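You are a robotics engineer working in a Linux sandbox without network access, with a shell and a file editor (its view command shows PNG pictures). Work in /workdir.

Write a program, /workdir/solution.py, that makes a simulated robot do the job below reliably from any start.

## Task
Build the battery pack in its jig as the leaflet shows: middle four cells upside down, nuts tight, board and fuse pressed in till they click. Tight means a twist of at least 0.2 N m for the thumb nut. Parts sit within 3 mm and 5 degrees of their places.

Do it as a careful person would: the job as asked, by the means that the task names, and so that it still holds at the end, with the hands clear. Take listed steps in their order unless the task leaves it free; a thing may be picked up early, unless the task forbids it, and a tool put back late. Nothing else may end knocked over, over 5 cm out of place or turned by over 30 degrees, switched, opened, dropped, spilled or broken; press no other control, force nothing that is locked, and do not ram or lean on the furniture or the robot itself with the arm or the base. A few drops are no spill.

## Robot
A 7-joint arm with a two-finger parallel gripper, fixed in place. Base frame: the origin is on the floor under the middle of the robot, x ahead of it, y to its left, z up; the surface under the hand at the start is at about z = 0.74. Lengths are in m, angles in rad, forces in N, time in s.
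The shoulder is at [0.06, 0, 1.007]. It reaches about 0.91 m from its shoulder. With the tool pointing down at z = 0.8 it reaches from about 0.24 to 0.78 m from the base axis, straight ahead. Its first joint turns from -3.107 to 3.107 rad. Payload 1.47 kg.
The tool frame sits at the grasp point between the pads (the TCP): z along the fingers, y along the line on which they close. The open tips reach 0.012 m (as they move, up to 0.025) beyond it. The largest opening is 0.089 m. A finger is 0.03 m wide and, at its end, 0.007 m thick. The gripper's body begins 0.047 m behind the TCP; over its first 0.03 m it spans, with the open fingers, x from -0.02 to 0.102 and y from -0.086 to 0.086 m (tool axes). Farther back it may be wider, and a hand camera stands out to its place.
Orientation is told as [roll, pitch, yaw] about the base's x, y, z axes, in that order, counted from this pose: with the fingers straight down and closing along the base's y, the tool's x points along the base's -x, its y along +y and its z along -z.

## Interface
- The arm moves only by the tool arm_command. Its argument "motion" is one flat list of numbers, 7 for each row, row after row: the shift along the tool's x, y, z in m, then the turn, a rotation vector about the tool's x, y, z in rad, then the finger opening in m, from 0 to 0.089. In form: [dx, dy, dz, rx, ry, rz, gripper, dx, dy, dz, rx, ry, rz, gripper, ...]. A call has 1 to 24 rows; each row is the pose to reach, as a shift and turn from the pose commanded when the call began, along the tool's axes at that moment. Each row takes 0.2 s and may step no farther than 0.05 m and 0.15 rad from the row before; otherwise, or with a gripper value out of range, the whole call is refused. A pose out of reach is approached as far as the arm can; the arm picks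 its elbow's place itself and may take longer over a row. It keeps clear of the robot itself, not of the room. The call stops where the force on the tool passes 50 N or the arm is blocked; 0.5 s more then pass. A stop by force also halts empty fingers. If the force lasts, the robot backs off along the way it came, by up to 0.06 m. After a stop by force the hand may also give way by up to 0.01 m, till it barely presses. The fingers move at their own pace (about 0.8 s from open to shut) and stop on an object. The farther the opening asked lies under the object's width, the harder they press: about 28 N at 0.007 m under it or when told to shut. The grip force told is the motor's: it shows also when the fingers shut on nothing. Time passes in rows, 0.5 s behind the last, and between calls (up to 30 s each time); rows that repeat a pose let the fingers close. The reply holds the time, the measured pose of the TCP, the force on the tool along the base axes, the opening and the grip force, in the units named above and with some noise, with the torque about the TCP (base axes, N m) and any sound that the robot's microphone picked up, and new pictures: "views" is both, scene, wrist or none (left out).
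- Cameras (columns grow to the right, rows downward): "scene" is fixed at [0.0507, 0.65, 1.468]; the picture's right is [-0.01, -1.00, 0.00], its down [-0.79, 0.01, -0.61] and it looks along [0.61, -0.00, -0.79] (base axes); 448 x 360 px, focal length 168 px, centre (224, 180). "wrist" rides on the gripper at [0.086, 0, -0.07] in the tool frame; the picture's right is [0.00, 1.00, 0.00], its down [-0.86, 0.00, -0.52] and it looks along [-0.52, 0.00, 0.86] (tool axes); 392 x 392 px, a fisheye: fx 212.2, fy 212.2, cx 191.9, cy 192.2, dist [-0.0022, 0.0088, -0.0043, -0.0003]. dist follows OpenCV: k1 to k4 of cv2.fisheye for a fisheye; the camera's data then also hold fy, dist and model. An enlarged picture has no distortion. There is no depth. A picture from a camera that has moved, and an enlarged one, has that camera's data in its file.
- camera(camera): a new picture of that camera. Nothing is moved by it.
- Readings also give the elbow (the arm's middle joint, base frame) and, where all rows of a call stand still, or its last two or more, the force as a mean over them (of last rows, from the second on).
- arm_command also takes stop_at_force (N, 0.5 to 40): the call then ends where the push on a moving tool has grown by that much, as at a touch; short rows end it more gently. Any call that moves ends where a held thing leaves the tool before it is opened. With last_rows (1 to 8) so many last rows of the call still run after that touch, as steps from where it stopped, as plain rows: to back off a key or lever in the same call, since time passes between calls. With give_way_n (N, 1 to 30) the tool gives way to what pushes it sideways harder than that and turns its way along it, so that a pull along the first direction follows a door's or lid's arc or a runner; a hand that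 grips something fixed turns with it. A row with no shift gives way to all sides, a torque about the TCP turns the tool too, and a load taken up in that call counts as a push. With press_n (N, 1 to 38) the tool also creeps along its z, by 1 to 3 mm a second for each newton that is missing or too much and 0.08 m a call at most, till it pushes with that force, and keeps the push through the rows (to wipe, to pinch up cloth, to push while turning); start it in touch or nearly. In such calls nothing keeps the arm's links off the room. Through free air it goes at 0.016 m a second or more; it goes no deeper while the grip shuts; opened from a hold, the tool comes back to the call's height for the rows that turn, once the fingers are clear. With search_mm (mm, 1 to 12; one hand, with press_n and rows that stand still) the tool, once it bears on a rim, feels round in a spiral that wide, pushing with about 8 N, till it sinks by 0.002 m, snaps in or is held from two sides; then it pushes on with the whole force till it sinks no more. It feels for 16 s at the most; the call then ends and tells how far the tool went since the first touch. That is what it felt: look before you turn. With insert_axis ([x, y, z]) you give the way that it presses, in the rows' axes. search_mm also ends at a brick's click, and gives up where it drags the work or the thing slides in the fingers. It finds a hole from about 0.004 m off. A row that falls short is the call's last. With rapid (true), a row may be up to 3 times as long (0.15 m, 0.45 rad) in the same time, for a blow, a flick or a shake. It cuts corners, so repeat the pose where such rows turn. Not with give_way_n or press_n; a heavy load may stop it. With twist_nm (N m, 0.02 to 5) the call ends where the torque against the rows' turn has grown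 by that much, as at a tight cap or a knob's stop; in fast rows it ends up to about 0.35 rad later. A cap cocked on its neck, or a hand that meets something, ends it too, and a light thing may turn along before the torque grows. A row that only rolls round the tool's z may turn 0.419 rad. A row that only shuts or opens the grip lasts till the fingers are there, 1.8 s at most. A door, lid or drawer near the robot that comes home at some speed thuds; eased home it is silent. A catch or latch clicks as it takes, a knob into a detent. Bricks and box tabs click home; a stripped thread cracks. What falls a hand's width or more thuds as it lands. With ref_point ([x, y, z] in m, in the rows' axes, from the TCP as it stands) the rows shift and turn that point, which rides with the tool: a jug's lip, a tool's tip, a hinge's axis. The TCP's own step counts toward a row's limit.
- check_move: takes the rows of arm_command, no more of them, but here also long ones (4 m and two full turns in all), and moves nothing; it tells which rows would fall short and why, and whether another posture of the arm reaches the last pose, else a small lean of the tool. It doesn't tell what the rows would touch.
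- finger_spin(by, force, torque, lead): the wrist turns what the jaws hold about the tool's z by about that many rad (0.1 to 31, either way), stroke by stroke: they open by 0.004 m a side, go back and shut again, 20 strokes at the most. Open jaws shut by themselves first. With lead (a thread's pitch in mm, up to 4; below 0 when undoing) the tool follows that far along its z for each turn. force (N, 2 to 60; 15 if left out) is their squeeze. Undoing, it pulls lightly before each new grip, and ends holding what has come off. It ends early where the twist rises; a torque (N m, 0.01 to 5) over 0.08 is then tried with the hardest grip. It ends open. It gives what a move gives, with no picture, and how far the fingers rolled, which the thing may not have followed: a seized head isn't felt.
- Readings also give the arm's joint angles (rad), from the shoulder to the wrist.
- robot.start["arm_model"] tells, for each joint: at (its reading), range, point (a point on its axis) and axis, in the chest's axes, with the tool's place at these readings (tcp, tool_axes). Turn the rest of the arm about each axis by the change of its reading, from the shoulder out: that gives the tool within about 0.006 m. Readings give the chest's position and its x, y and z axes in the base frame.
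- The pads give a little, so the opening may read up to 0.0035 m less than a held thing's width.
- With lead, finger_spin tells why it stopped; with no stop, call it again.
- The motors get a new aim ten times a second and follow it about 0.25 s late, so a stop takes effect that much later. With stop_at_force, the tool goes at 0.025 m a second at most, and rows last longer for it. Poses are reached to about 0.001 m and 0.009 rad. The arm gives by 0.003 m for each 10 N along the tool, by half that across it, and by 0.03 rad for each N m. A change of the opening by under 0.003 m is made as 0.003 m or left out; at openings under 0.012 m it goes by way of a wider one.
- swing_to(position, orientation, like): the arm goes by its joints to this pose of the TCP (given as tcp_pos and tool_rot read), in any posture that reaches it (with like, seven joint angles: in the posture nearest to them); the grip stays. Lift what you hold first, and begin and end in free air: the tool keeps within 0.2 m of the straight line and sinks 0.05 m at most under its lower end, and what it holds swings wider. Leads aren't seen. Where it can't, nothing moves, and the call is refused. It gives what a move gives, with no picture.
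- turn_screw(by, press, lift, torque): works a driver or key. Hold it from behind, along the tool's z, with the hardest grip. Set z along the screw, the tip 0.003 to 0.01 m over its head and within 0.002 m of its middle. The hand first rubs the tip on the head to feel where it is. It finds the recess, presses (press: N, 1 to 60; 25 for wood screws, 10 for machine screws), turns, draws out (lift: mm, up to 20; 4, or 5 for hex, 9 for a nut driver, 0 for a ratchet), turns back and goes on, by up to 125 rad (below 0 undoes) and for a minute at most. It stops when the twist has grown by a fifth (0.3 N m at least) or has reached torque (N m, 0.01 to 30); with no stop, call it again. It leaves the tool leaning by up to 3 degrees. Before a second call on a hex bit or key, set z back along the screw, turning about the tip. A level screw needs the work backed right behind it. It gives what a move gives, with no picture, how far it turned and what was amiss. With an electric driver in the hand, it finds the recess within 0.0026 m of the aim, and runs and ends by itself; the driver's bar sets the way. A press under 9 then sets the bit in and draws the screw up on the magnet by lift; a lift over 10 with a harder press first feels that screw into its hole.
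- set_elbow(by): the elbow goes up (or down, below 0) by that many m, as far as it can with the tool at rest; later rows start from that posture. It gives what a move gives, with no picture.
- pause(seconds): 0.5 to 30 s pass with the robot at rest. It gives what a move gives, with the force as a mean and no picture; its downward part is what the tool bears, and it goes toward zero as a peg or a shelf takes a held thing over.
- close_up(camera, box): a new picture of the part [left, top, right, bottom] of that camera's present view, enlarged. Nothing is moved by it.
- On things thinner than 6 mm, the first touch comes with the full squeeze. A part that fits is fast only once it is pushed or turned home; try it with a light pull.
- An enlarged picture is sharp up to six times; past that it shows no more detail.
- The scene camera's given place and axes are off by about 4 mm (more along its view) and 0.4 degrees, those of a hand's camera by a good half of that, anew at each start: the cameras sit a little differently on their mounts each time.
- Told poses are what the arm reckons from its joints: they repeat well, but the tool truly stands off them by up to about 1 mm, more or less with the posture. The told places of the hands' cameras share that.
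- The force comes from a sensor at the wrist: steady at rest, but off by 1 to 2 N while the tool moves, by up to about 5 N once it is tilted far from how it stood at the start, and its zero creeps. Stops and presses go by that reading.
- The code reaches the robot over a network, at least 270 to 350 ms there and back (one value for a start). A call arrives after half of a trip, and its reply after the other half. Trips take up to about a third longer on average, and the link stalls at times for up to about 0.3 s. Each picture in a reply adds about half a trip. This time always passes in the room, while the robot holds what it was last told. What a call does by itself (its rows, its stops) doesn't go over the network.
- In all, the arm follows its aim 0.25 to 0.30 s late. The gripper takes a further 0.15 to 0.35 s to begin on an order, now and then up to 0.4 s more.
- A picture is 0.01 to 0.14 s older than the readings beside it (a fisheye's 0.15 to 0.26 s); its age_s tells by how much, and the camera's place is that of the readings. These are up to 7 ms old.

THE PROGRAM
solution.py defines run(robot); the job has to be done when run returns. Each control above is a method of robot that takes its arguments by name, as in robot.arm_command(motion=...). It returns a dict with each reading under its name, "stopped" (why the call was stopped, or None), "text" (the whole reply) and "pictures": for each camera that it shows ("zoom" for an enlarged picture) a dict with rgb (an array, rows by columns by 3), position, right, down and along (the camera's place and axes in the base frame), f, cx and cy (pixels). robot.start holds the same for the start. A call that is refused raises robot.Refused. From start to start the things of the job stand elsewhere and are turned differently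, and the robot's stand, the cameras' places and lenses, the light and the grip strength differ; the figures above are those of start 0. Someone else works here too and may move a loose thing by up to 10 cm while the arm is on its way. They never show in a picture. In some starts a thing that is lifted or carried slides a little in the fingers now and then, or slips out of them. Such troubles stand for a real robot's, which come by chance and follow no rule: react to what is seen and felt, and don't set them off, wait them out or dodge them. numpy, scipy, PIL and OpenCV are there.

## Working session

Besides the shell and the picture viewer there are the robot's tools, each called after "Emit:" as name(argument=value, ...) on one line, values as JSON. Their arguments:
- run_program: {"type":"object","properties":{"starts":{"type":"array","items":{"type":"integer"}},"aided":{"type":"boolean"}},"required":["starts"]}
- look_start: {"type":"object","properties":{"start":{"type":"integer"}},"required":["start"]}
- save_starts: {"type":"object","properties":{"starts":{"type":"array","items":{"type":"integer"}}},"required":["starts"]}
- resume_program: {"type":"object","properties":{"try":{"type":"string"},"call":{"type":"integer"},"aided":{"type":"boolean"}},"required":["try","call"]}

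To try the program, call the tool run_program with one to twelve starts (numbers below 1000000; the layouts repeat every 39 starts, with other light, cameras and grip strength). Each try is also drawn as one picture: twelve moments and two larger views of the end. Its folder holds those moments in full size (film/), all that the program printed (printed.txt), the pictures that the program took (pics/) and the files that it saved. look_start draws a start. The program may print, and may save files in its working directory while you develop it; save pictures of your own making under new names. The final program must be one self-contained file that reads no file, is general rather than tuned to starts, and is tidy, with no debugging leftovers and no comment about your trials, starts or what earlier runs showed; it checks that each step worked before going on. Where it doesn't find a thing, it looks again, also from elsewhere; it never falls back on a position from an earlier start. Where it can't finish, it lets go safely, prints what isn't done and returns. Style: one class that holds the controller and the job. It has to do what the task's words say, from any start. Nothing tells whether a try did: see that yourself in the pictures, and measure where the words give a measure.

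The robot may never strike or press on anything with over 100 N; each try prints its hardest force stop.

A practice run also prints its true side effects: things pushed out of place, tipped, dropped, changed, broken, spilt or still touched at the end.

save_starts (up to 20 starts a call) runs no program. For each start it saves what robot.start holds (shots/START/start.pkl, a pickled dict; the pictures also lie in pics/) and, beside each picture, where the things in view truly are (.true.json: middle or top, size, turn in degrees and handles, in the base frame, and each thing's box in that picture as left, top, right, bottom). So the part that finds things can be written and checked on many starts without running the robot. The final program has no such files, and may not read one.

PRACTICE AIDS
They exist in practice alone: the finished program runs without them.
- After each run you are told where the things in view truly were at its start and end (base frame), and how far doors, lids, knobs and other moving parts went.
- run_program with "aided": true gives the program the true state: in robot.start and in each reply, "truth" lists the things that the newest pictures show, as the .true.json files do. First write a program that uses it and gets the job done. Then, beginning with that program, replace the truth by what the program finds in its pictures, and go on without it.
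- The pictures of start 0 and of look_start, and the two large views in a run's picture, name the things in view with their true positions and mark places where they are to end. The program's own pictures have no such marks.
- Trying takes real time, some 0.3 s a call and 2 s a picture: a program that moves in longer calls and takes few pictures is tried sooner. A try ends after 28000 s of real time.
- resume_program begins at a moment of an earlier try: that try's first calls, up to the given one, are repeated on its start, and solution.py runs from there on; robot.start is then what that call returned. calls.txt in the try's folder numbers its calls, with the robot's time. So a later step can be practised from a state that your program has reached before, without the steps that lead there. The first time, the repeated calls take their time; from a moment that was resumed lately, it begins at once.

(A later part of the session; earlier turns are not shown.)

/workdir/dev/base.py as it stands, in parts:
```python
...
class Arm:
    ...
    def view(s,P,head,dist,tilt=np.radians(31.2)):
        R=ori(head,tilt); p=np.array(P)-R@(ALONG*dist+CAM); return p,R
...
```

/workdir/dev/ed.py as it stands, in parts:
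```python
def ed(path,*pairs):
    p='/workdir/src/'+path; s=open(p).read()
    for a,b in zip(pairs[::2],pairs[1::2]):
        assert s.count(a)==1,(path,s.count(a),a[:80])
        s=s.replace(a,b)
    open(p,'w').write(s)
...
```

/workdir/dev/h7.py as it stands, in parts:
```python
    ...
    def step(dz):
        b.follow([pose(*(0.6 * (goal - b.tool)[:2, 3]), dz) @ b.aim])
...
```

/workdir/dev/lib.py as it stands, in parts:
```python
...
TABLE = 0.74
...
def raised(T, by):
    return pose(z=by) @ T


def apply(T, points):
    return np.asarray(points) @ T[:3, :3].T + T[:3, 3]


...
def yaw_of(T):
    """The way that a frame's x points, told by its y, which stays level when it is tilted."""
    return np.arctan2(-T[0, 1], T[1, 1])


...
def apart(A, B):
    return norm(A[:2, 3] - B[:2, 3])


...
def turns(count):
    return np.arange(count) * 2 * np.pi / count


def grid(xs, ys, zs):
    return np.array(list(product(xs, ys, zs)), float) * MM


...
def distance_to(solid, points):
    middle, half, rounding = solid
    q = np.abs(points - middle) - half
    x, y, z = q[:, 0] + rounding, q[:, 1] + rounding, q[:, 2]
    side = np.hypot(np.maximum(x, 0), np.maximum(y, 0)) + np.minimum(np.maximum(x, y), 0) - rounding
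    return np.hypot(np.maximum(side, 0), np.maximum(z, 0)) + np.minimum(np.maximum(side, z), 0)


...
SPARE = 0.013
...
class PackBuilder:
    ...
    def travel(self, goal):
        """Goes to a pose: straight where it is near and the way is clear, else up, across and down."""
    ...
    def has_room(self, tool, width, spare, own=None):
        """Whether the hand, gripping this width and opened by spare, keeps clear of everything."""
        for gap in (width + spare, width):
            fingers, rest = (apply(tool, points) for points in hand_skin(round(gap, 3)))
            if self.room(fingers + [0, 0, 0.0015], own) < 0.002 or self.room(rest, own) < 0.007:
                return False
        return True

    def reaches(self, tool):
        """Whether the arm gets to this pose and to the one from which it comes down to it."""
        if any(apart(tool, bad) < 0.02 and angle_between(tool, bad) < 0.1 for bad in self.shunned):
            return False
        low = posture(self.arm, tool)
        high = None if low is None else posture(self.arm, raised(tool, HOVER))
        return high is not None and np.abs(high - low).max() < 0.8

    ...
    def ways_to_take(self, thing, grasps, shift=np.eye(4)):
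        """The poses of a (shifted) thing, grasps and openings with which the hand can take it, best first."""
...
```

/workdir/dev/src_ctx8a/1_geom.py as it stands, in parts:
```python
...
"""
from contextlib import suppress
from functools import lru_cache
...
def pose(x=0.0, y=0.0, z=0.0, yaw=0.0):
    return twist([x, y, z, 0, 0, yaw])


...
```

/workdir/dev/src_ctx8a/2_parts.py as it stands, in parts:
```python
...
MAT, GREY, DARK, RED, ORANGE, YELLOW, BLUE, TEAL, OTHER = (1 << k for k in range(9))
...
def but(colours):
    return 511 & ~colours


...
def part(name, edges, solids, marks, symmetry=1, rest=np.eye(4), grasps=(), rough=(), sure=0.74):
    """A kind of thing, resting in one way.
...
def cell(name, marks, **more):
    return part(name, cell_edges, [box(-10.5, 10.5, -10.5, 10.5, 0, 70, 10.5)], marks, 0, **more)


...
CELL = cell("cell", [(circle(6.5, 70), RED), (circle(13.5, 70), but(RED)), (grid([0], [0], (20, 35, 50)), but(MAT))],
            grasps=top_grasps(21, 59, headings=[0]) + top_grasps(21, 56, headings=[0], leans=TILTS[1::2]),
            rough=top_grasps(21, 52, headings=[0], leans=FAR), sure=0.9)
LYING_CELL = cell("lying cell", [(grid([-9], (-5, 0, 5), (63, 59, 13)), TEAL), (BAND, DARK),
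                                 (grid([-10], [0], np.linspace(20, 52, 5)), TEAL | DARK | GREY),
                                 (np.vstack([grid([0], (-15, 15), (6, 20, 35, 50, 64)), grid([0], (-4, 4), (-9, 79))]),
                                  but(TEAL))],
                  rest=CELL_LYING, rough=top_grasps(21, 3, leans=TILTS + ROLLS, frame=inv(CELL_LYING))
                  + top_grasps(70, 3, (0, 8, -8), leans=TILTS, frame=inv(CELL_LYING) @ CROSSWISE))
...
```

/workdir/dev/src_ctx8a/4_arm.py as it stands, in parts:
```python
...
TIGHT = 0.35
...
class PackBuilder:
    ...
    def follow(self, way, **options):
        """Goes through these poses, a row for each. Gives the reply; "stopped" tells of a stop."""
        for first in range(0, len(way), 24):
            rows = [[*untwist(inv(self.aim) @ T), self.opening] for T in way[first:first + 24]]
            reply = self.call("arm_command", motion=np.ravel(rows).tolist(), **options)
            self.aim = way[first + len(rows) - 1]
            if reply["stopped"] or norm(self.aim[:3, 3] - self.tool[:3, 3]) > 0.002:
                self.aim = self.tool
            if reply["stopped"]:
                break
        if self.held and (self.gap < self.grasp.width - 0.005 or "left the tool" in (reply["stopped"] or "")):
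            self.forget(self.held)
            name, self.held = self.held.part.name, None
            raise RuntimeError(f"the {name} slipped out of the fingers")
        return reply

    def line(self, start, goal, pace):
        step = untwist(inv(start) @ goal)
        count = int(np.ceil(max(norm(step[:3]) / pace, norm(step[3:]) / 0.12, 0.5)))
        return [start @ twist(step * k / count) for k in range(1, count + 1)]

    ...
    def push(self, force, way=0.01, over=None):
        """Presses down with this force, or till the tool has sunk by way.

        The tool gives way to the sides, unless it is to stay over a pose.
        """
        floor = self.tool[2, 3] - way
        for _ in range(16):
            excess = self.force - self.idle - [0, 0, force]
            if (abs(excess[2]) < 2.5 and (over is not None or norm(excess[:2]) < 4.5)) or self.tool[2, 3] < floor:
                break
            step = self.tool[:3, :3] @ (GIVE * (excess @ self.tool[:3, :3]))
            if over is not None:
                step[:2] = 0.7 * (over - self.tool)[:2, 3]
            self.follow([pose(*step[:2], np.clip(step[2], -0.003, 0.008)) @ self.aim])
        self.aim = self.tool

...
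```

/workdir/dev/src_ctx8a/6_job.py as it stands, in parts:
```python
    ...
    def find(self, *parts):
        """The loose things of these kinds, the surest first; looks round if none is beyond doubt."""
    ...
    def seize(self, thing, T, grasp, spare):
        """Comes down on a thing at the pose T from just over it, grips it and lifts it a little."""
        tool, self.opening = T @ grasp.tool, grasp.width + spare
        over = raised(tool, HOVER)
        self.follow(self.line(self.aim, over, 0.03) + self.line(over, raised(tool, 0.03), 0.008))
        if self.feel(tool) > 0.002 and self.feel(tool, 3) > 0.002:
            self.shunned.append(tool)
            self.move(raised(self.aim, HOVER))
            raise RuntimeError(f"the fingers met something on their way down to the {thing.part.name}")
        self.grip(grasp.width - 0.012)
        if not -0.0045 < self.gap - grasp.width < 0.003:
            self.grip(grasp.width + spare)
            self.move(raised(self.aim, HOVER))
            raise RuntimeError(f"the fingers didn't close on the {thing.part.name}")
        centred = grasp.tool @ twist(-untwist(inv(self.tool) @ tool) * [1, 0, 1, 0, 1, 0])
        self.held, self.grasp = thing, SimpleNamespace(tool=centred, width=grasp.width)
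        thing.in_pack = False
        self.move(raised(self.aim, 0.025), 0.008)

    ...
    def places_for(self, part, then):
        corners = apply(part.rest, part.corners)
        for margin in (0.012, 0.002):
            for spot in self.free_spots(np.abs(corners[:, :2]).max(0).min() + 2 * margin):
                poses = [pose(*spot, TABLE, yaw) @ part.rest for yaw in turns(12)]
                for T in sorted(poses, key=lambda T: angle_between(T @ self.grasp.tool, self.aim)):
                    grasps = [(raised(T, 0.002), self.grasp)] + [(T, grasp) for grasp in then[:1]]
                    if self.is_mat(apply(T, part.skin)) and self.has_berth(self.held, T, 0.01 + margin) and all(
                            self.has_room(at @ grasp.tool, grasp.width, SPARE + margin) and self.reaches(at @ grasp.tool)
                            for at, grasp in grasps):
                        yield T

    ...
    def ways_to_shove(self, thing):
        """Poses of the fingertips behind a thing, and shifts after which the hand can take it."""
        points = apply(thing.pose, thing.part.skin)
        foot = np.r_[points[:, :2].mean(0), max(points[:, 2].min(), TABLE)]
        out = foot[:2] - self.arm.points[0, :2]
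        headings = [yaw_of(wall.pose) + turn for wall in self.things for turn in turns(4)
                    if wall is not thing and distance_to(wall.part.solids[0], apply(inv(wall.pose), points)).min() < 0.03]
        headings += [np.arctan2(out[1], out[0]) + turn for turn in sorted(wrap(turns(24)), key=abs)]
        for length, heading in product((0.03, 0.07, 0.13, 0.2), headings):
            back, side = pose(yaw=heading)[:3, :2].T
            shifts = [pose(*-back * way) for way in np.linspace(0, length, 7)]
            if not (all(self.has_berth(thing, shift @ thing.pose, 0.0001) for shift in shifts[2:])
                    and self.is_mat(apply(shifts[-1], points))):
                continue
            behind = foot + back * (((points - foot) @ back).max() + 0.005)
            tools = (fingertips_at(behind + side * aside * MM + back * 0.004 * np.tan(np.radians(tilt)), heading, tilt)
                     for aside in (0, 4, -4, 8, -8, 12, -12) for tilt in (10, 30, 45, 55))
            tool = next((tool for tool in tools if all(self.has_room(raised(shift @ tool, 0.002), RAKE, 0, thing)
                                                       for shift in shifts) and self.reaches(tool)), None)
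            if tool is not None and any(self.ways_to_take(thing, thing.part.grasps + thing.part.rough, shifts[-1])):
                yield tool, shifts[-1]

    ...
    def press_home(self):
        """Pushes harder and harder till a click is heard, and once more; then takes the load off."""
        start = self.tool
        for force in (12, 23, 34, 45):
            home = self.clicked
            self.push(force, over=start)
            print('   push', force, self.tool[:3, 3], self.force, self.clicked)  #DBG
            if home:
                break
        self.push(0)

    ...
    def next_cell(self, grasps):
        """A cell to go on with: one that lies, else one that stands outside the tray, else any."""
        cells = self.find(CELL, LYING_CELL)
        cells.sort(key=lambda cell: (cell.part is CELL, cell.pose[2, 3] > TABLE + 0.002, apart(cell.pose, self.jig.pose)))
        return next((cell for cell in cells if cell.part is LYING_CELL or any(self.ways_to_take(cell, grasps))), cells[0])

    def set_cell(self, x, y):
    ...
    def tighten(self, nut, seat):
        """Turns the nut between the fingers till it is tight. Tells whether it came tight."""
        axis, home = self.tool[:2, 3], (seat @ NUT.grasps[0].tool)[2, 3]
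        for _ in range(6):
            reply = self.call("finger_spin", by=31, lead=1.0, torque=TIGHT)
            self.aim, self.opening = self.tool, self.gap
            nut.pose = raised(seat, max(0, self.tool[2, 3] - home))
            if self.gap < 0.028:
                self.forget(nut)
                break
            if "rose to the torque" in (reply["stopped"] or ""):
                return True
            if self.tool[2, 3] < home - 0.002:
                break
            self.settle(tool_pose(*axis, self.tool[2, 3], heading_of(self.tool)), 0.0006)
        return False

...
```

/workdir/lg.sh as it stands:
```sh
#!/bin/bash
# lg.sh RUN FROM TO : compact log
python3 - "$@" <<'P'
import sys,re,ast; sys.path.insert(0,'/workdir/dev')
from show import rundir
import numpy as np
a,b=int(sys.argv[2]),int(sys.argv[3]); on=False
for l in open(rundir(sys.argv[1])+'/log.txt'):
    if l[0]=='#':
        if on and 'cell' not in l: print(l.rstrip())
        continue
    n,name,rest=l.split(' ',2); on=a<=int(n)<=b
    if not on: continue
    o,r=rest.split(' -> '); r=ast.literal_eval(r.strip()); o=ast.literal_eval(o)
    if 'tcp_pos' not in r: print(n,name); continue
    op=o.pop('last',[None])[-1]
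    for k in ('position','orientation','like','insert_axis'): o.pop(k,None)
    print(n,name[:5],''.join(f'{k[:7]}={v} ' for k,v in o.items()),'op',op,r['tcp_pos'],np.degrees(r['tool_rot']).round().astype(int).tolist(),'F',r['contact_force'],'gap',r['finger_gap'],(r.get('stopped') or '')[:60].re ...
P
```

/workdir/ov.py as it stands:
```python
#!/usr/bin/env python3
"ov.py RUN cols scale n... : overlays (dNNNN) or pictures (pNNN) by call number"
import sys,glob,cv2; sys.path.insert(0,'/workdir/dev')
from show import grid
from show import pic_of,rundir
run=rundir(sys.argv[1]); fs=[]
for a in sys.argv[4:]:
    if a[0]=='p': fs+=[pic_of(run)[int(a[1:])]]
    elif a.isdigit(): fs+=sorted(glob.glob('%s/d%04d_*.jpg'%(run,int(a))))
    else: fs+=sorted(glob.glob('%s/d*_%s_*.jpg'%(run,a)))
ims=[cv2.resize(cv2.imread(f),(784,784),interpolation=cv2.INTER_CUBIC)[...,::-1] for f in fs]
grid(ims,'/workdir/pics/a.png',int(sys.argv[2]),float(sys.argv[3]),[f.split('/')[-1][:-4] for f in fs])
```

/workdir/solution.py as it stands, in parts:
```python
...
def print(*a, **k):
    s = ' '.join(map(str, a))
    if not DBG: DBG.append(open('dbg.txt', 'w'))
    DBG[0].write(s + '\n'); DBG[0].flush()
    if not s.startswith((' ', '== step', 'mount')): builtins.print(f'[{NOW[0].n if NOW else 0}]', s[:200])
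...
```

View /workdir/runs/027_start16/film.png

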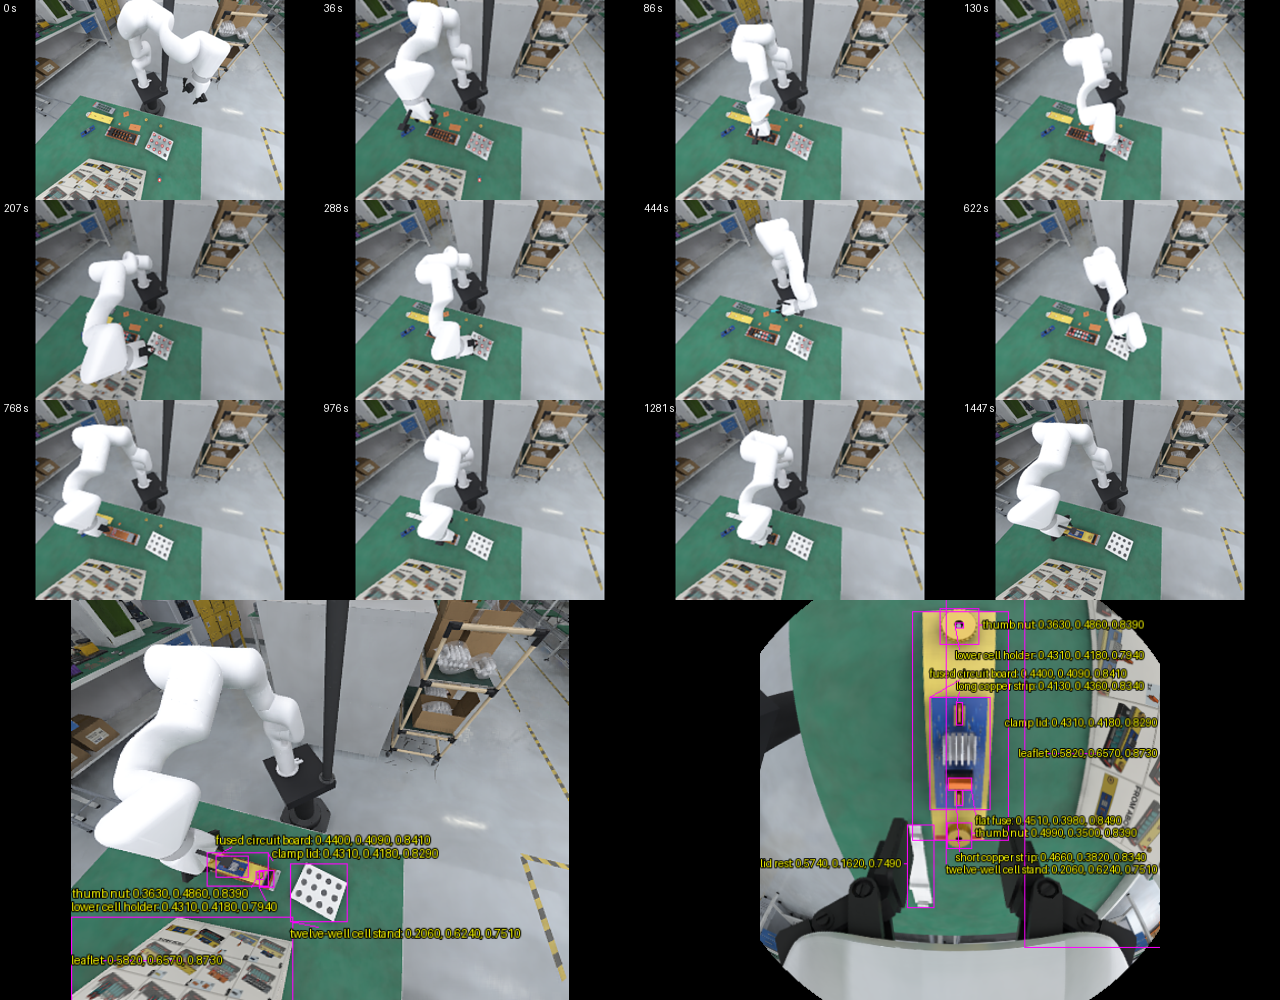

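```bash
cd /workdir; cat build.sh; ./build.sh final; python3 - <<'E'
import ast,re,collections
s=open('solution.py').read(); t=ast.parse(s)
names=collections.Counter(re.findall(r'[A-Za-z_]\w*',s))
for n in ast.walk(t):
    if isinstance(n,ast.FunctionDef):
        if names[n.name]<2: print('unused def',n.name)
        body=ast.unparse(n.body)
        for a in n.args.args:
            if a.arg!='self' and not re.search(r'\b'+a.arg+r'\b',body): print('unused arg',n.name,a.arg)
        c=collections.Counter(x.id for x in ast.walk(n) if isinstance(x,ast.Name))
        for x in ast.walk(n):
            if isinstance(x,ast.Name) and isinstance(x.ctx,ast.Store) and c[x.id]<2 and x.id!='_': print('unused var',n.name,x.id)
for n in t.body:
    if isinstance(n,ast.Assign):
        for x in ast.walk(n.targets[0]):
            if isinstance(x,ast.Name) and names[x.id]<2: print('unused const',x.id)
print(len(s.splitlines()),[(i+1,len(l)) for i,l in enumerate(s.splitlines()) if len(l)>120])
E
grep -h "stopped" runs/027*/log.txt | grep -o "'stopped': '[^']*'" | sed -e 's/[0-9][0-9.]*/N/g' | cut -c1-170 | sort | uniq -c | sort -rn; grep -h REFUSED runs/027*/dbg.txt | cut -c1-200 | head
```

```text
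#!/bin/bash
# ./build.sh [final|lib]
cd /workdir
case "$1" in
 final) cat src/[1-6]_*.py | grep -v '#DBG' > solution.py ;;
 lib) cat src/[1-6]_*.py > dev/lib.py ;;
 *) cat src/[1-6]_*.py src/9_dev.py > solution.py; cat src/[1-6]_*.py > dev/lib.py ;;
esac
python3 -m py_compile solution.py && wc -l solution.py
1857 solution.py
unused arg nut_edges eye
unused arg leaflet_edges eye
unused def run
unused def __init__
1857 [(502, 123), (1208, 121), (1432, 121), (1445, 122), (1706, 122), (1707, 122)]
     36 'stopped': 'the twist at the wrist rose to the torque asked for'
      6 'stopped': 'stopped in row N: the held thing left the tool; the commanded pose is now the measured one'
      1 'stopped': 'it turns too hard, or the strokes slip, at about N N m'
  REFUSED 178 swing_to it found no way there; nothing moved
  REFUSED 603 swing_to it found no way there; nothing moved
  REFUSED 162 swing_to it found no way there; nothing moved
  REFUSED 241 swing_to it found no way there; nothing moved
  REFUSED 163 swing_to it found no way there; nothing moved
  REFUSED 241 swing_to it found no way there; nothing moved
  REFUSED 179 swing_to it found no way there; nothing moved
  REFUSED 259 swing_to it found no way there; nothing moved
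  REFUSED 563 swing_to it found no way there; nothing moved
  REFUSED 166 swing_to it found no way there; nothing moved
```

```bash
cd /workdir; for s in 1 6 8 13 14 16 17 18 19 4 5 11; do echo "== $s"; grep -E "insert|share 0\.[0-4]|tumbled" runs/027_start$s/dbg.txt | grep -v "probe 0 0 short -\?0.00[01]" | grep -v "probe 0 0 short -\?0.0$" | cut -c1-170; done
```

```text
== 1
  [375] hold long copper strip share 0.17 change [-1.6  0.1 -5.1] [-0.2 10.8  0. ] at [0.414  0.3635 0.8495]
  [377] hold long copper strip share 0.00 change [-0. -0.  0.] [-0. -0.  0.] at [0.4144 0.3631 0.8943]
  [381] hold long copper strip share 0.00 change [ 0.  0. -0.] [ 0.  0. -0.] at [0.0605 0.5603 0.8102]
   insert thumb nut drop 0.0 probe 0 0 short 0.002
== 6
  [30] measure lying cell share 0.12 change [-0. -1.  0.] [-0.  -0.   1.2] at [0.3301 0.4792 0.7505] | vs round cell [ -5.9   3.2 -24.5] tilt 0
   tumbled 348 [[0.403, -0.712, 0.575, 0.617], [0.903, 0.41, -0.125, -0.048], [-0.147, 0.57, 0.808, 0.753]] 0.00029526991748688944
  [360] hold tumbled fuse share 0.00 change [-0.  0.  0.] [-0. -0.  0.] at [0.4607 0.0993 0.8095]
   tumbled 599 [[-0.443, 0.895, -0.048, 0.457], [-0.896, -0.441, 0.054, 0.101], [0.027, 0.067, 0.997, 0.746]] 0.0003825712479944426
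== 8
   insert lying cell drop 0.01 probe 0 0 short 0.0081
   insert short copper strip drop 0.0 probe 0 0 short 0.0026
   insert short copper strip drop 0.0 probe 1.4 0 short 0.0028
   insert short copper strip drop 0.0 probe -1.4 0 short 0.0025
   insert short copper strip drop 0.0 probe 0 1.4 short 0.0028
   insert short copper strip drop 0.0 probe 0 -1.4 short 0.0029
   insert short copper strip drop 0.0 probe 2.8 0 short 0.0005
== 13
   insert thumb nut drop 0.0 probe 0 0 short 0.0025
== 14
   insert lying cell drop 0.01 probe 0 0 short 0.0083
   insert lying cell drop 0.01 probe 0 0 short 0.0088
== 16
   insert lying cell drop 0.01 probe 0 0 short 0.0082
== 17
== 18
   tumbled 517 [[-0.944, -0.322, -0.072, 0.65], [-0.042, -0.099, 0.994, 0.219], [-0.327, 0.942, 0.079, 0.753]] 0.00262351342812898
   tumbled 530 [[0.966, 0.254, -0.042, 0.651], [-0.012, 0.206, 0.978, 0.218], [0.258, -0.945, 0.202, 0.754]] 0.002564726422128355
== 19
   insert upper cell holder drop 0.0 probe 0 0 short 0.0023
== 4
== 5
   tumbled 339 [[0.132, 0.669, -0.731, 0.501], [-0.132, 0.743, 0.656, 0.002], [0.982, 0.01, 0.187, 0.755]] 0.0001928767409332855
  [351] hold tumbled fuse share 0.00 change [-0. -0. -0.] [-0.  0.  0.] at [0.499  0.4198 0.8097]
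== 11
  [437] measure thumb nut share 0.00 change [0. 0. 0.] [0. 0. 0.] at [ 0.5348 -0.3988  0.7475]
```

```bash
cd /workdir; grep -E "strip" runs/027_start1/fits.txt | cut -c1-170; echo; grep -E "short copper" runs/027_start8/fits.txt | cut -c1-170; echo; sed -n '/step 20/,$p' runs/027_start18/dbg.txt | cut -c1-160 | head -20; grep -n "^# " runs/027_start18/log.txt | grep -i "fuse\|board" | head -20; ./lg.sh 27.1 362 384 | cut -c1-150; ./ov.py 27.1 3 0.5 368 375 377 381
```

```text
  [367] measure long copper strip share 1.00 change [0.7 0.4 0.1] [-0.  -0.   0.2] at [0.4021 0.2478 0.7501] | vs long copper  [-0.9 -0.2  0.1] tilt 0
  [375] hold long copper strip share 0.17 change [-1.6  0.1 -5.1] [-0.2 10.8  0. ] at [0.414  0.3635 0.8495]
  [377] hold long copper strip share 0.00 change [-0. -0.  0.] [-0. -0.  0.] at [0.4144 0.3631 0.8943]
  [381] hold long copper strip share 0.00 change [ 0.  0. -0.] [ 0.  0. -0.] at [0.0605 0.5603 0.8102]
  [403] measure long copper strip share 1.00 change [-1.4  0.5  0.1] [0.  0.  0.2] at [0.4631 0.1718 0.7501] | vs long copper  [ 0.1 -0.2  0.1] tilt 0
  [411] hold long copper strip share 0.85 change [ 0.2 -0.5 -0.3] [ 0.  -0.  -0.1] at [0.4129 0.3637 0.8456] | vs long copper  [-0.1 -0.3  0.6] tilt 1
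  [418] sits long copper strip share 1.00 change [-0.1  0.4  0.4] [-0.1 -0.1  0.1] at [0.4131 0.3645 0.8347] | vs long copper  [ 0.1 -0.5  0.7] tilt 0
  [422] measure short copper strip share 1.00 change [ 2.1 -0.1  0.1] [-0.  -0.  88.5] at [0.4887 0.4079 0.7501] | vs short copper [-0.3 -0.1  0.1] tilt 0
  [427] measure short copper strip share 1.00 change [-0.1  0.3  0.1] [ 0.  0. -0.] at [0.4886 0.4082 0.7501] | vs short copper [-0.4  0.2  0.1] tilt 0
  [435] hold short copper strip share 0.97 change [ 0.1 -0.3 -0.2] [ 0. -0.  0.] at [0.4668 0.31   0.8454] | vs short copper [-0.2  0.   0.4] tilt 0
  [442] sits short copper strip share 1.00 change [-0.7 -0.4  0.3] [0.1 0.1 0.1] at [0.466  0.3101 0.8346] | vs short copper [0.  0.1 0.6] tilt 0

  [373] measure short copper strip share 1.00 change [-1.4 -0.5  0.1] [-0.   0.   1.4] at [0.4223 0.4638 0.7501] | vs short copper [-0.7  0.8  0.1] tilt 0
  [381] hold short copper strip share 0.86 change [3.  0.2 2.3] [-0.8  0.1  0.2] at [0.4311 0.3453 0.8426] | vs short copper [ 1.1 -0.7  0.6] tilt 1
  [383] hold short copper strip share 0.86 change [-0.1  0.1  0.2] [-0.  0.  0.] at [0.4298 0.3476 0.8448] | vs short copper [ 0.8 -0.4  0.8] tilt 0
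  [428] sits short copper strip share 0.76 change [-0.2  0.   0.2] [ 0.  -0.   0.2] at [0.43   0.3468 0.8344] | vs short copper [-1.  -0.2  0.4] tilt 0
  [587] socket fuse socket share 0.96 change [-0.1 -0.3  0. ] [ 0. -0.  0.] at [0.4149 0.3623 0.8417] | vs short copper [-15.1  16.3   7.7] tilt 0
  [617] sits fuse share 1.00 change [-0.2  0.7  0.1] [ 0.  0. -0.] at [0.4145 0.3628 0.8494] | vs short copper [-15.5  16.8  15.4] tilt 0
  [618] sits fuse share 1.00 change [ 0.1 -0.  -0. ] [-0.  0. -0.] at [0.4146 0.3628 0.8494] | vs short copper [-15.4  16.8  15.4] tilt 0

== step 20 circuit board call 503 t 1304.6 cpu 51
   tumbled 517 [[-0.944, -0.322, -0.072, 0.65], [-0.042, -0.099, 0.994, 0.219], [-0.327, 0.942, 0.079, 0.753]] 0.00262351342812898
   tumbled 530 [[0.966, 0.254, -0.042, 0.651], [-0.012, 0.206, 0.978, 0.218], [0.258, -0.945, 0.202, 0.754]] 0.002564726422128355
   insert circuit board drop 0.0 probe 0 0 short -0.0003
   push 12 [0.3612 0.4181 0.8652] [ 2.8 -6.7  9.3] False
   push 23 [0.3611 0.4182 0.8645] [  2.9 -10.6  20.1] False
  [560] arm_command [0.3612, 0.4174, 0.8636] F [4.1, -13.3, 23.8] gap 0.026 {'heard': 'snap'}
   push 34 [0.3611 0.4176 0.8635] [  4.3 -19.1  31.8] True
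   push 45 [0.3609 0.4181 0.8625] [  4.7 -23.5  41.9] True
  [578] sits circuit board share 1.00 change [ 1.  -0.4  0.1] [-0.  -0.  -0.4] at [0.3692 0.4091 0.8412] | vs clamp lid [ 9.2 -8.9 12.2] tilt 0
  [579] sits circuit board share 1.00 change [-0.1  0.   0. ] [ 0.  0. -0.] at [0.3691 0.4091 0.8412] | vs clamp lid [ 9.1 -8.9 12.2] tilt 0
== step 21 fuse call 579 t 1416.5 cpu 54
   plug 0 settled [0.29 0.19 8.74]
   plug 12 [-0.35 -0.58  5.16] [-2.   0.4  9.7] False
   plug 15 [-0.29 -0.75  4.71] [-2.7  0.1 14.1] False
   plug 18 [-0.18 -0.64  4.58] [-4.2  1.5 15.8] False
   plug 21 [-0.12 -0.64  4.53] [-5.   1.1 19.1] False
   plug 24 [ 2.02 -0.13  2.48] [-1.7  4.1 21.8] False
  [616] arm_command [0.3965, 0.3815, 0.8665] F [1.1, -2.8, 15.2] gap 0.0192 {'heard': 'snap'}
   plug 27 [ 1.56 -0.24 -1.12] [-0.9  0.8 15.9] True
6:# new tumbled fuse 1.00 [-0.061  0.887  0.749] 29
18:# new tumbled fuse 1.00 [0.307 0.872 0.749] -1
19:# new tumbled fuse 1.00 [0.383 0.688 0.749] -2
20:# new tumbled fuse 1.00 [0.392 0.65  0.749] 8
28:# gone tumbled fuse 1.00 [0.383 0.688 0.749] -2
29:# gone tumbled fuse 1.00 [0.392 0.65  0.749] 8
30:# new tumbled fuse 1.00 [0.559 0.064 0.749] 0
31:# new tumbled fuse 1.00 [0.565 0.067 0.749] -0
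46:# new circuit board 1.00 [0.655 0.182 0.74 ] -84
48:# new fuse 1.00 [0.553 0.07  0.742] -38
54:# new tumbled fuse 1.00 [0.649 0.219 0.755] 8
362 arm_c rows=2  op 0.062 [0.4311, 0.3465, 0.8958] [0, 0, 135] F [-0.4, -0.3, 0.1] gap 0.0619  
363 close_up
364 swing  op None [0.4029, 0.2452, 0.8993] [0, 20, -69] F [-0.1, 0.0, 0.7] gap 0.0619  
365 arm_c rows=3  op 0.062 [0.402, 0.2452, 0.8349] [0, 20, -69] F [-0.1, -0.1, 0.8] gap 0.0619  
366 camera
367 close_up
368 arm_c rows=5  op 0.015 [0.4031, 0.2456, 0.8049] [0, 20, -70] F [-0.2, 0.1, 0.2] gap 0.0152  
369 arm_c stop_at=6 rows=11  op 0.015 [0.4032, 0.2456, 0.7757] [0, 20, -70] F [-0.2, -0.4, 0.4] gap 0.0152  
370 arm_c rows=1  op 0.0 [0.4031, 0.2456, 0.7757] [0, 20, -70] F [0.1, -0.3, 0.4] gap 0.0  
371 arm_c rows=4  op 0.0 [0.403, 0.2457, 0.8] [0, 20, -70] F [-0.3, 0.2, 0.2] gap 0.0  
372 arm_c rows=4  op 0.0 [0.4036, 0.2452, 0.911] [0, 20, -70] F [0.0, 0.0, 0.3] gap 0.0  
373 swing  op None [0.4153, 0.3624, 0.9102] [0, 20, -45] F [-0.4, -0.3, 0.5] gap 0.0  
374 arm_c rows=2  op 0.0 [0.4147, 0.3631, 0.8713] [0, 20, -45] F [-0.1, -0.2, 0.9] gap 0.0  
375 close_up
376 arm_c rows=2  op 0.0 [0.4151, 0.3622, 0.9158] [0, 20, -45] F [-0.2, 0.1, 0.2] gap 0.0  
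377 close_up
378 swing  op None [0.0583, 0.5636, 0.9065] [0, 9, -60] F [-0.3, -0.4, 0.4] gap 0.0  
379 arm_c rows=3  op 0.0 [0.0586, 0.5634, 0.8319] [0, 9, -60] F [-0.1, 0.3, 0.5] gap 0.0  
380 camera
381 close_up
382 arm_c rows=2  op 0.0 [0.0583, 0.563, 0.802] [0, 9, -60] F [-0.3, -0.2, 0.6] gap 0.0  
383 arm_c stop_at=3 rows=17  op 0.0 [0.0584, 0.5631, 0.7683] [0, 9, -60] F [0.1, -0.3, 0.6] gap 0.0  
384 arm_c rows=1  op 0.012 [0.0584, 0.5632, 0.7686] [0, 9, -60] F [0.0, -0.5, 0.6] gap 0.012  
```

```bash
cd /workdir; for d in runs/018_* runs/019_start12 runs/020_start12 runs/027_*; do grep -n "left the tool" $d/log.txt | while IFS=: read ln rest; do n=$(echo $rest | cut -d' ' -f1); r=$(basename $d | sed 's/^0*//; s/_start/./'); echo "== $r"; ./lg.sh $r $((n-2)) $n | grep -v "^#" | cut -c1-150; done; done
```

```text
== 18.1
67 arm_c stop_at=6 rows=11  op 0.034 [0.2887, 0.4674, 0.8276] [0, 0, -132] F [-0.5, -0.2, 0.1] gap 0.0336  
68 arm_c rows=1  op 0.013 [0.2887, 0.4674, 0.8277] [0, 0, -132] F [-0.2, 0.1, 0.5] gap 0.0207  
69 arm_c rows=4  op 0.013 [0.2885, 0.4676, 0.8528] [0, 0, -132] F [0.0, 0.0, 0.4] gap 0.0101 STOP 4: the held thing left the tool; the commande 
== 18.12
414 arm_c rows=1  op 0.0 [0.4683, 0.4995, 0.7754] [0, 20, 106] F [0.5, 0.7, 1.1] gap 0.0021  
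415 arm_c rows=4  op 0.0 [0.4684, 0.4996, 0.8007] [0, 20, 105] F [0.7, 0.3, 0.3] gap 0.0021  
416 arm_c rows=4  op 0.0 [0.4691, 0.4988, 0.9109] [0, 20, 105] F [0.4, 0.5, 1.0] gap 0.0 STOP 4: the held thing left the tool; the commande thud
== 18.13
64 arm_c stop_at=6 rows=11  op 0.034 [0.229, 0.5808, 0.8281] [0, 0, -135] F [-0.1, 0.1, -0.1] gap 0.0336  
65 arm_c rows=1  op 0.013 [0.229, 0.581, 0.8285] [0, 0, -135] F [0.0, 0.1, 0.1] gap 0.0207  
66 arm_c rows=4  op 0.013 [0.2293, 0.5809, 0.8533] [0, 0, -135] F [-0.2, 0.1, -0.1] gap 0.0099 STOP 4: the held thing left the tool; the commande 
== 18.3
129 arm_c stop_at=6 rows=11  op 0.034 [0.429, 0.2318, 0.7686] [-1, 60, -32] F [0.2, -0.1, 0.3] gap 0.0337  
130 arm_c rows=1  op 0.013 [0.4291, 0.2316, 0.7688] [0, 60, -32] F [0.4, 0.1, 0.6] gap 0.0207  
131 arm_c rows=4  op 0.013 [0.4296, 0.2319, 0.7938] [0, 60, -32] F [0.0, 0.4, 0.7] gap 0.0133 STOP 4: the held thing left the tool; the commande 
== 18.3
272 arm_c rows=1  op 0.013 [0.1794, 0.5782, 0.8282] [0, 0, 101] F [0.4, -0.2, 0.2] gap 0.0207  
273 arm_c rows=4  op 0.013 [0.1793, 0.5773, 0.8534] [0, 0, 102] F [0.2, -0.3, -0.4] gap 0.0207  
274 arm_c rows=4  op 0.013 [0.1791, 0.5776, 0.956] [0, 0, 102] F [0.3, -0.3, -0.3] gap 0.0129 STOP 4: the held thing left the tool; the commande 
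== 18.8
84 arm_c stop_at=6 rows=10  op 0.034 [0.2567, 0.5958, 0.8278] [0, 0, 120] F [0.1, 0.3, 0.1] gap 0.0335  
85 arm_c rows=1  op 0.013 [0.2568, 0.596, 0.8283] [0, 0, 120] F [0.1, 0.3, 0.1] gap 0.0207  
86 arm_c rows=4  op 0.013 [0.2568, 0.5958, 0.8537] [0, 0, 120] F [0.1, 0.2, -0.1] gap 0.0101 STOP 4: the held thing left the tool; the commande 
== 18.8
367 arm_c rows=1  op 0.0 [0.0534, 0.6633, 0.771] [0, 0, 56] F [0.3, 0.1, 0.1] gap 0.002  
368 arm_c rows=4  op 0.0 [0.0537, 0.6635, 0.7965] [0, 0, 56] F [0.6, 0.1, -0.7] gap 0.002  
369 arm_c rows=4  op 0.0 [0.0532, 0.6636, 0.9067] [0, 0, 56] F [0.2, 0.0, -0.2] gap 0.0 STOP 4: the held thing left the tool; the commande thud
== 18.8
568 arm_c rows=4  op 0.011 [0.7746, -0.0368, 0.7909] [0, 0, -117] F [0.8, 0.1, -0.2] gap 0.0191  
569 arm_c rows=4  op 0.011 [0.7541, -0.0353, 0.903] [0, 0, -117] F [0.8, 0.5, -0.1] gap 0.0191  
570 swing  op None [0.459, 0.3212, 0.9371] [0, 0, -78] F [-1.6, -2.7, 0.5] gap 0.0109 the held thing left the tool; the commanded pose is now the  
== 19.12
90 arm_c rows=4  op 0.011 [0.0725, 0.5886, 0.7916] [0, 60, -120] F [-2.0, -2.1, -1.9] gap 0.0192  
91 arm_c rows=4  op 0.011 [0.073, 0.5882, 0.9029] [0, 59, -120] F [-1.8, -2.3, -1.8] gap 0.0192  
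92 swing  op None [0.2103, 0.5689, 0.9226] [1, 47, -129] F [1.1, -2.3, -1.0] gap 0.0105 the held thing left the tool; the commanded pose is now the  t
== 20.12
35 arm_c stop_at=6 rows=10  op 0.057 [0.7681, 0.2745, 0.774] [0, 46, -147] F [-1.8, -1.7, -0.8] gap 0.0567  
36 arm_c rows=1  op 0.036 [0.768, 0.2747, 0.7741] [0, 46, -146] F [-1.7, -1.6, -0.8] gap 0.0441  
37 arm_c rows=4  op 0.036 [0.7675, 0.2752, 0.7991] [0, 46, -146] F [-1.7, -1.8, -1.0] gap 0.0348 STOP 4: the held thing left the tool; the commande 
== 27.1
165 arm_c stop_at=6 rows=11  op 0.034 [0.3994, 0.1047, 0.7692] [0, 60, -60] F [0.3, 0.7, -0.2] gap 0.0336  
166 arm_c rows=1  op 0.009 [0.3994, 0.1046, 0.7693] [0, 60, -60] F [-0.2, 0.6, 0.3] gap 0.0207  
167 arm_c rows=4  op 0.009 [0.3996, 0.1048, 0.794] [0, 60, -60] F [0.0, 0.6, 0.0] gap 0.0097 STOP 4: the held thing left the tool; the commande 
== 27.1
545 arm_c stop_at=6 rows=10  op 0.0392 [0.7819, 0.1167, 0.7734] [-4, 0, 89] F [-0.1, -0.8, 0.3] gap 0.0388  
546 arm_c rows=1  op 0.0142 [0.782, 0.1167, 0.7736] [-4, 0, 89] F [0.0, -0.8, 0.2] gap 0.0264  
547 arm_c rows=4  op 0.0142 [0.7815, 0.1167, 0.7976] [-4, 0, 89] F [0.0, -0.6, 0.0] gap 0.0141 STOP 4: the held thing left the tool; the commande 
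== 27.13
259 arm_c stop_at=6 rows=10  op 0.034 [0.1793, 0.6487, 0.828] [0, 0, 105] F [-0.4, -0.5, -0.1] gap 0.0336  
260 arm_c rows=1  op 0.009 [0.1793, 0.6487, 0.8282] [0, 0, 105] F [-0.2, -0.6, 0.1] gap 0.0207  
261 arm_c rows=4  op 0.009 [0.1792, 0.6487, 0.8538] [0, 0, 105] F [-0.3, -0.8, -0.1] gap 0.0097 STOP 4: the held thing left the tool; the commande 
== 27.13
509 arm_c rows=4  op 0.0142 [0.7785, 0.4202, 0.7997] [0, 38, -164] F [-0.5, -1.3, -0.1] gap 0.026  
510 arm_c rows=1  op 0.0142 [0.7799, 0.4213, 0.8019] [0, 38, -164] F [-0.5, -1.1, -0.1] gap 0.026  
511 arm_c rows=4  op 0.0142 [0.7801, 0.4213, 0.9097] [0, 38, -164] F [-0.5, -1.5, 0.2] gap 0.0145 STOP 4: the held thing left the tool; the commande 
== 27.14
576 arm_c rows=1  op 0.007 [0.2626, 0.3211, 0.7666] [0, 59, 180] F [-0.4, 0.3, 1.3] gap 0.0192  
577 arm_c rows=4  op 0.007 [0.2628, 0.3207, 0.7913] [0, 59, 180] F [-0.5, 0.6, 1.3] gap 0.0192  
578 arm_c rows=4  op 0.007 [0.2621, 0.32, 0.8852] [0, 59, 180] F [-0.1, 0.8, 1.2] gap 0.0063 STOP 4: the held thing left the tool; the commande 
== 27.16
30 arm_c stop_at=6 rows=10  op 0.034 [0.2945, 0.7814, 0.8248] [0, 30, -89] F [0.2, -0.2, 0.1] gap 0.0336  
31 arm_c rows=1  op 0.009 [0.2945, 0.7815, 0.8253] [0, 30, -89] F [0.2, -0.2, 0.4] gap 0.0208  
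32 arm_c rows=4  op 0.009 [0.2943, 0.7817, 0.8502] [0, 30, -89] F [0.3, -0.2, -0.1] gap 0.0088 STOP 4: the held thing left the tool; the commande 
```

```bash
cd /workdir/dev; cat > e.py <<'E'
from ed import *
ed('4_arm.py',
'''        if self.held and (self.gap < self.grasp.width - 0.005 or "left the tool" in (reply["stopped"] or "")):''',
'''        if self.held and (not self.grips(self.grasp) or "left the tool" in (reply["stopped"] or "")):''',
'''    def line(self, start, goal, pace):''',
'''    def grips(self, grasp):
        """Whether the fingers stand as far apart as they do with this grasp."""
        return max(grasp.width - 0.0045, grasp.width / 4) < self.gap < grasp.width + 0.003

    def line(self, start, goal, pace):''',
'''                step[:2] = 0.7 * (over - self.tool)[:2, 3]''',
'''                step[:2] = 0.4 * step[:2] + 0.7 * (over - self.tool)[:2, 3]''',
'''        The tool gives way to the sides, unless it is to stay over a pose.''',
'''        The tool gives way to the sides; only a little, if it is to stay over a pose.''')
ed('6_job.py',
'''        if not -0.0045 < self.gap - grasp.width < 0.003:''', '''        if not self.grips(grasp):''',
'''        """Pushes harder and harder till a click is heard, and once more; then takes the load off."""''',
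'''        """Pushes harder and harder till a click is heard; then takes the load off."""''',
'''            home = self.clicked
''', '',
'''            if home:
                break
        self.push(0)''', '''            if self.clicked:
                break
        self.push(0)''',
'''            if "rose to the torque" in (reply["stopped"] or ""):
                return True''',
'''            slipped_at = re.search(r"about ([\\d.]+) N m", reply["stopped"] or "")
            if "rose to the torque" in (reply["stopped"] or "") or (slipped_at and float(slipped_at[1]) > 0.75 * TIGHT):
                return True''')
ed('1_geom.py', 'from contextlib import suppress', 'import re\nfrom contextlib import suppress')
E
python3 e.py; cd ..; grep -n "self.held = \|self.held, " src/*.py
```

```text
src/4_arm.py:32:        self.jig = self.held = self.grasp = None
src/4_arm.py:71:            name, self.held = self.held.part.name, None
src/5_see.py:186:        T, share = fit([view], self.held, self.held.pose, slacks[0], 0.002, pinch)
src/5_see.py:190:            slipped, more = fit([view], self.held, guess, slacks[1], 0.004, pinch)
src/5_see.py:193:        self.debug('hold', view, self.held, T, share, pinch)  #DBG
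src/6_job.py:62:        self.held, self.grasp = thing, SimpleNamespace(tool=centred, width=grasp.width)
src/6_job.py:74:        thing, self.held = self.held, None
src/6_job.py:90:            if self.has_room(raised(tool, 0.002), self.grasp.width, 0.01) and self.has_berth(self.held, T, 0.009):
src/6_job.py:111:                    if self.is_mat(apply(T, part.skin)) and self.has_berth(self.held, T, 0.01 + margin) and all(
src/6_job.py:428:            nut, self.held = self.held, None
```

```bash
cd /workdir/dev; cat > e.py <<'E'
from ed import *
ed('4_arm.py',
'''not self.grips(self.grasp) or''', '''self.is_empty(self.grasp) or''',
'''    def grips(self, grasp):
        """Whether the fingers stand as far apart as they do with this grasp."""
        return max(grasp.width - 0.0045, grasp.width / 4) < self.gap < grasp.width + 0.003
''', '''    def is_empty(self, grasp):
        """Whether the fingers have closed farther than they can with this grasp."""
        return self.gap < max(grasp.width - 0.0045, grasp.width / 4)
''')
ed('6_job.py', '''        if not self.grips(grasp):''', '''        if self.is_empty(grasp) or self.gap > grasp.width + 0.003:''')
E
python3 e.py; cd ..; awk 'length>120 {print FILENAME": "FNR": "$0}' src/[1-6]*.py | grep -v DBG
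```

```text
src/2_parts.py: 268:              (grid([0], (-14, 14), (9, 12.5, 16)), but(ORANGE | RED)), (grid([0], (-5, 5), (1.5, 24)), but(ORANGE | RED))],
src/5_see.py: 169:             self.travel(max(tools, key=lambda tool: min((apart(tool @ self.mount, v.camera) for v in views), default=0)))
src/6_job.py: 112:                             self.has_room(at @ grasp.tool, grasp.width, SPARE + margin) and self.reaches(at @ grasp.tool)
src/6_job.py: 125:                     if wall is not thing and distance_to(wall.part.solids[0], apply(inv(wall.pose), points)).min() < 0.03]
src/6_job.py: 391:         cells.sort(key=lambda cell: (cell.part is CELL, cell.pose[2, 3] > TABLE + 0.002, apart(cell.pose, self.jig.pose)))
src/6_job.py: 392:         return next((cell for cell in cells if cell.part is LYING_CELL or any(self.ways_to_take(cell, grasps))), cells[0])
```

```bash
cd /workdir/dev; cat > e.py <<'E'
from ed import *
ed('2_parts.py',
'''             (grid([0], (-14, 14), (9, 12.5, 16)), but(ORANGE | RED)), (grid([0], (-5, 5), (1.5, 24)), but(ORANGE | RED))],''',
'''             (grid([0], (-14, 14), (9, 12.5, 16)), but(ORANGE | RED)),
             (grid([0], (-5, 5), (1.5, 24)), but(ORANGE | RED))],''')
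ed('5_see.py',
'''            self.travel(max(tools, key=lambda tool: min((apart(tool @ self.mount, v.camera) for v in views), default=0)))''',
'''            away = [min((apart(tool @ self.mount, view.camera) for view in views), default=0) for tool in tools]
            self.travel(tools[np.argmax(away)])''')
ed('6_job.py',
'''                    grasps = [(raised(T, 0.002), self.grasp)] + [(T, grasp) for grasp in then[:1]]
''', '''                    tools = [raised(T @ self.grasp.tool, 0.002)] + [T @ grasp.tool for grasp in then[:1]]
''',
'''                            self.has_room(at @ grasp.tool, grasp.width, SPARE + margin) and self.reaches(at @ grasp.tool)
                            for at, grasp in grasps):''',
'''                            self.has_room(tool, grasp.width, SPARE + margin) and self.reaches(tool)
                            for tool, grasp in zip(tools, [self.grasp, *then])):''',
'''        headings = [yaw_of(wall.pose) + turn for wall in self.things for turn in turns(4)
                    if wall is not thing and distance_to(wall.part.solids[0], apply(inv(wall.pose), points)).min() < 0.03]
''', '''        walls = [wall for wall in self.things
                 if wall is not thing and distance_to(wall.part.solids[0], apply(inv(wall.pose), points)).min() < 0.03]
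        headings = [yaw_of(wall.pose) + turn for wall in walls for turn in turns(4)]
''',
'''        cells = self.find(CELL, LYING_CELL)
        cells.sort(key=lambda cell: (cell.part is CELL, cell.pose[2, 3] > TABLE + 0.002, apart(cell.pose, self.jig.pose)))
        return next((cell for cell in cells if cell.part is LYING_CELL or any(self.ways_to_take(cell, grasps))), cells[0])
''', '''        cells = sorted(self.find(CELL, LYING_CELL), key=lambda cell: (
            cell.part is CELL, cell.pose[2, 3] > TABLE + 0.002, apart(cell.pose, self.jig.pose)))
        handy = (cell for cell in cells if cell.part is LYING_CELL or any(self.ways_to_take(cell, grasps)))
        return next(handy, cells[0])
''')
E
python3 e.py; cd ..; ./mk.py; cat > sum.sh <<'E'
#!/bin/bash
# sum.sh RUN : anomalies of a dev run
for d in runs/$1_start*; do echo "== $d $(grep -c snap $d/dbg.txt) snaps; $(grep -E '^   plug [0-9]+ \[' $d/dbg.txt | tail -1 | tr -s ' ') grip $(grep -o "'gripper_force': [0-9.]*" $d/log.txt | awk '{print $2}' | sort -n | tail -1); $(grep -E '^   push' $d/dbg.txt | tr -s ' ' | sed 's/\[0[^]]*\]//' | grep True | tr '\n' ' ')"
grep -E "insert|share 0\.[0-4]|tumbled|fingertips|crack|too hard|passed|blocked" $d/dbg.txt | grep -v "probe 0 0 short -\?0.00[012]\|probe 0 0 short -\?0.0$\|drop 0.01 probe 0 0\|hold tumbled" | cut -c1-150; done
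E
chmod +x sum.sh
```

```text
ok 2005
```

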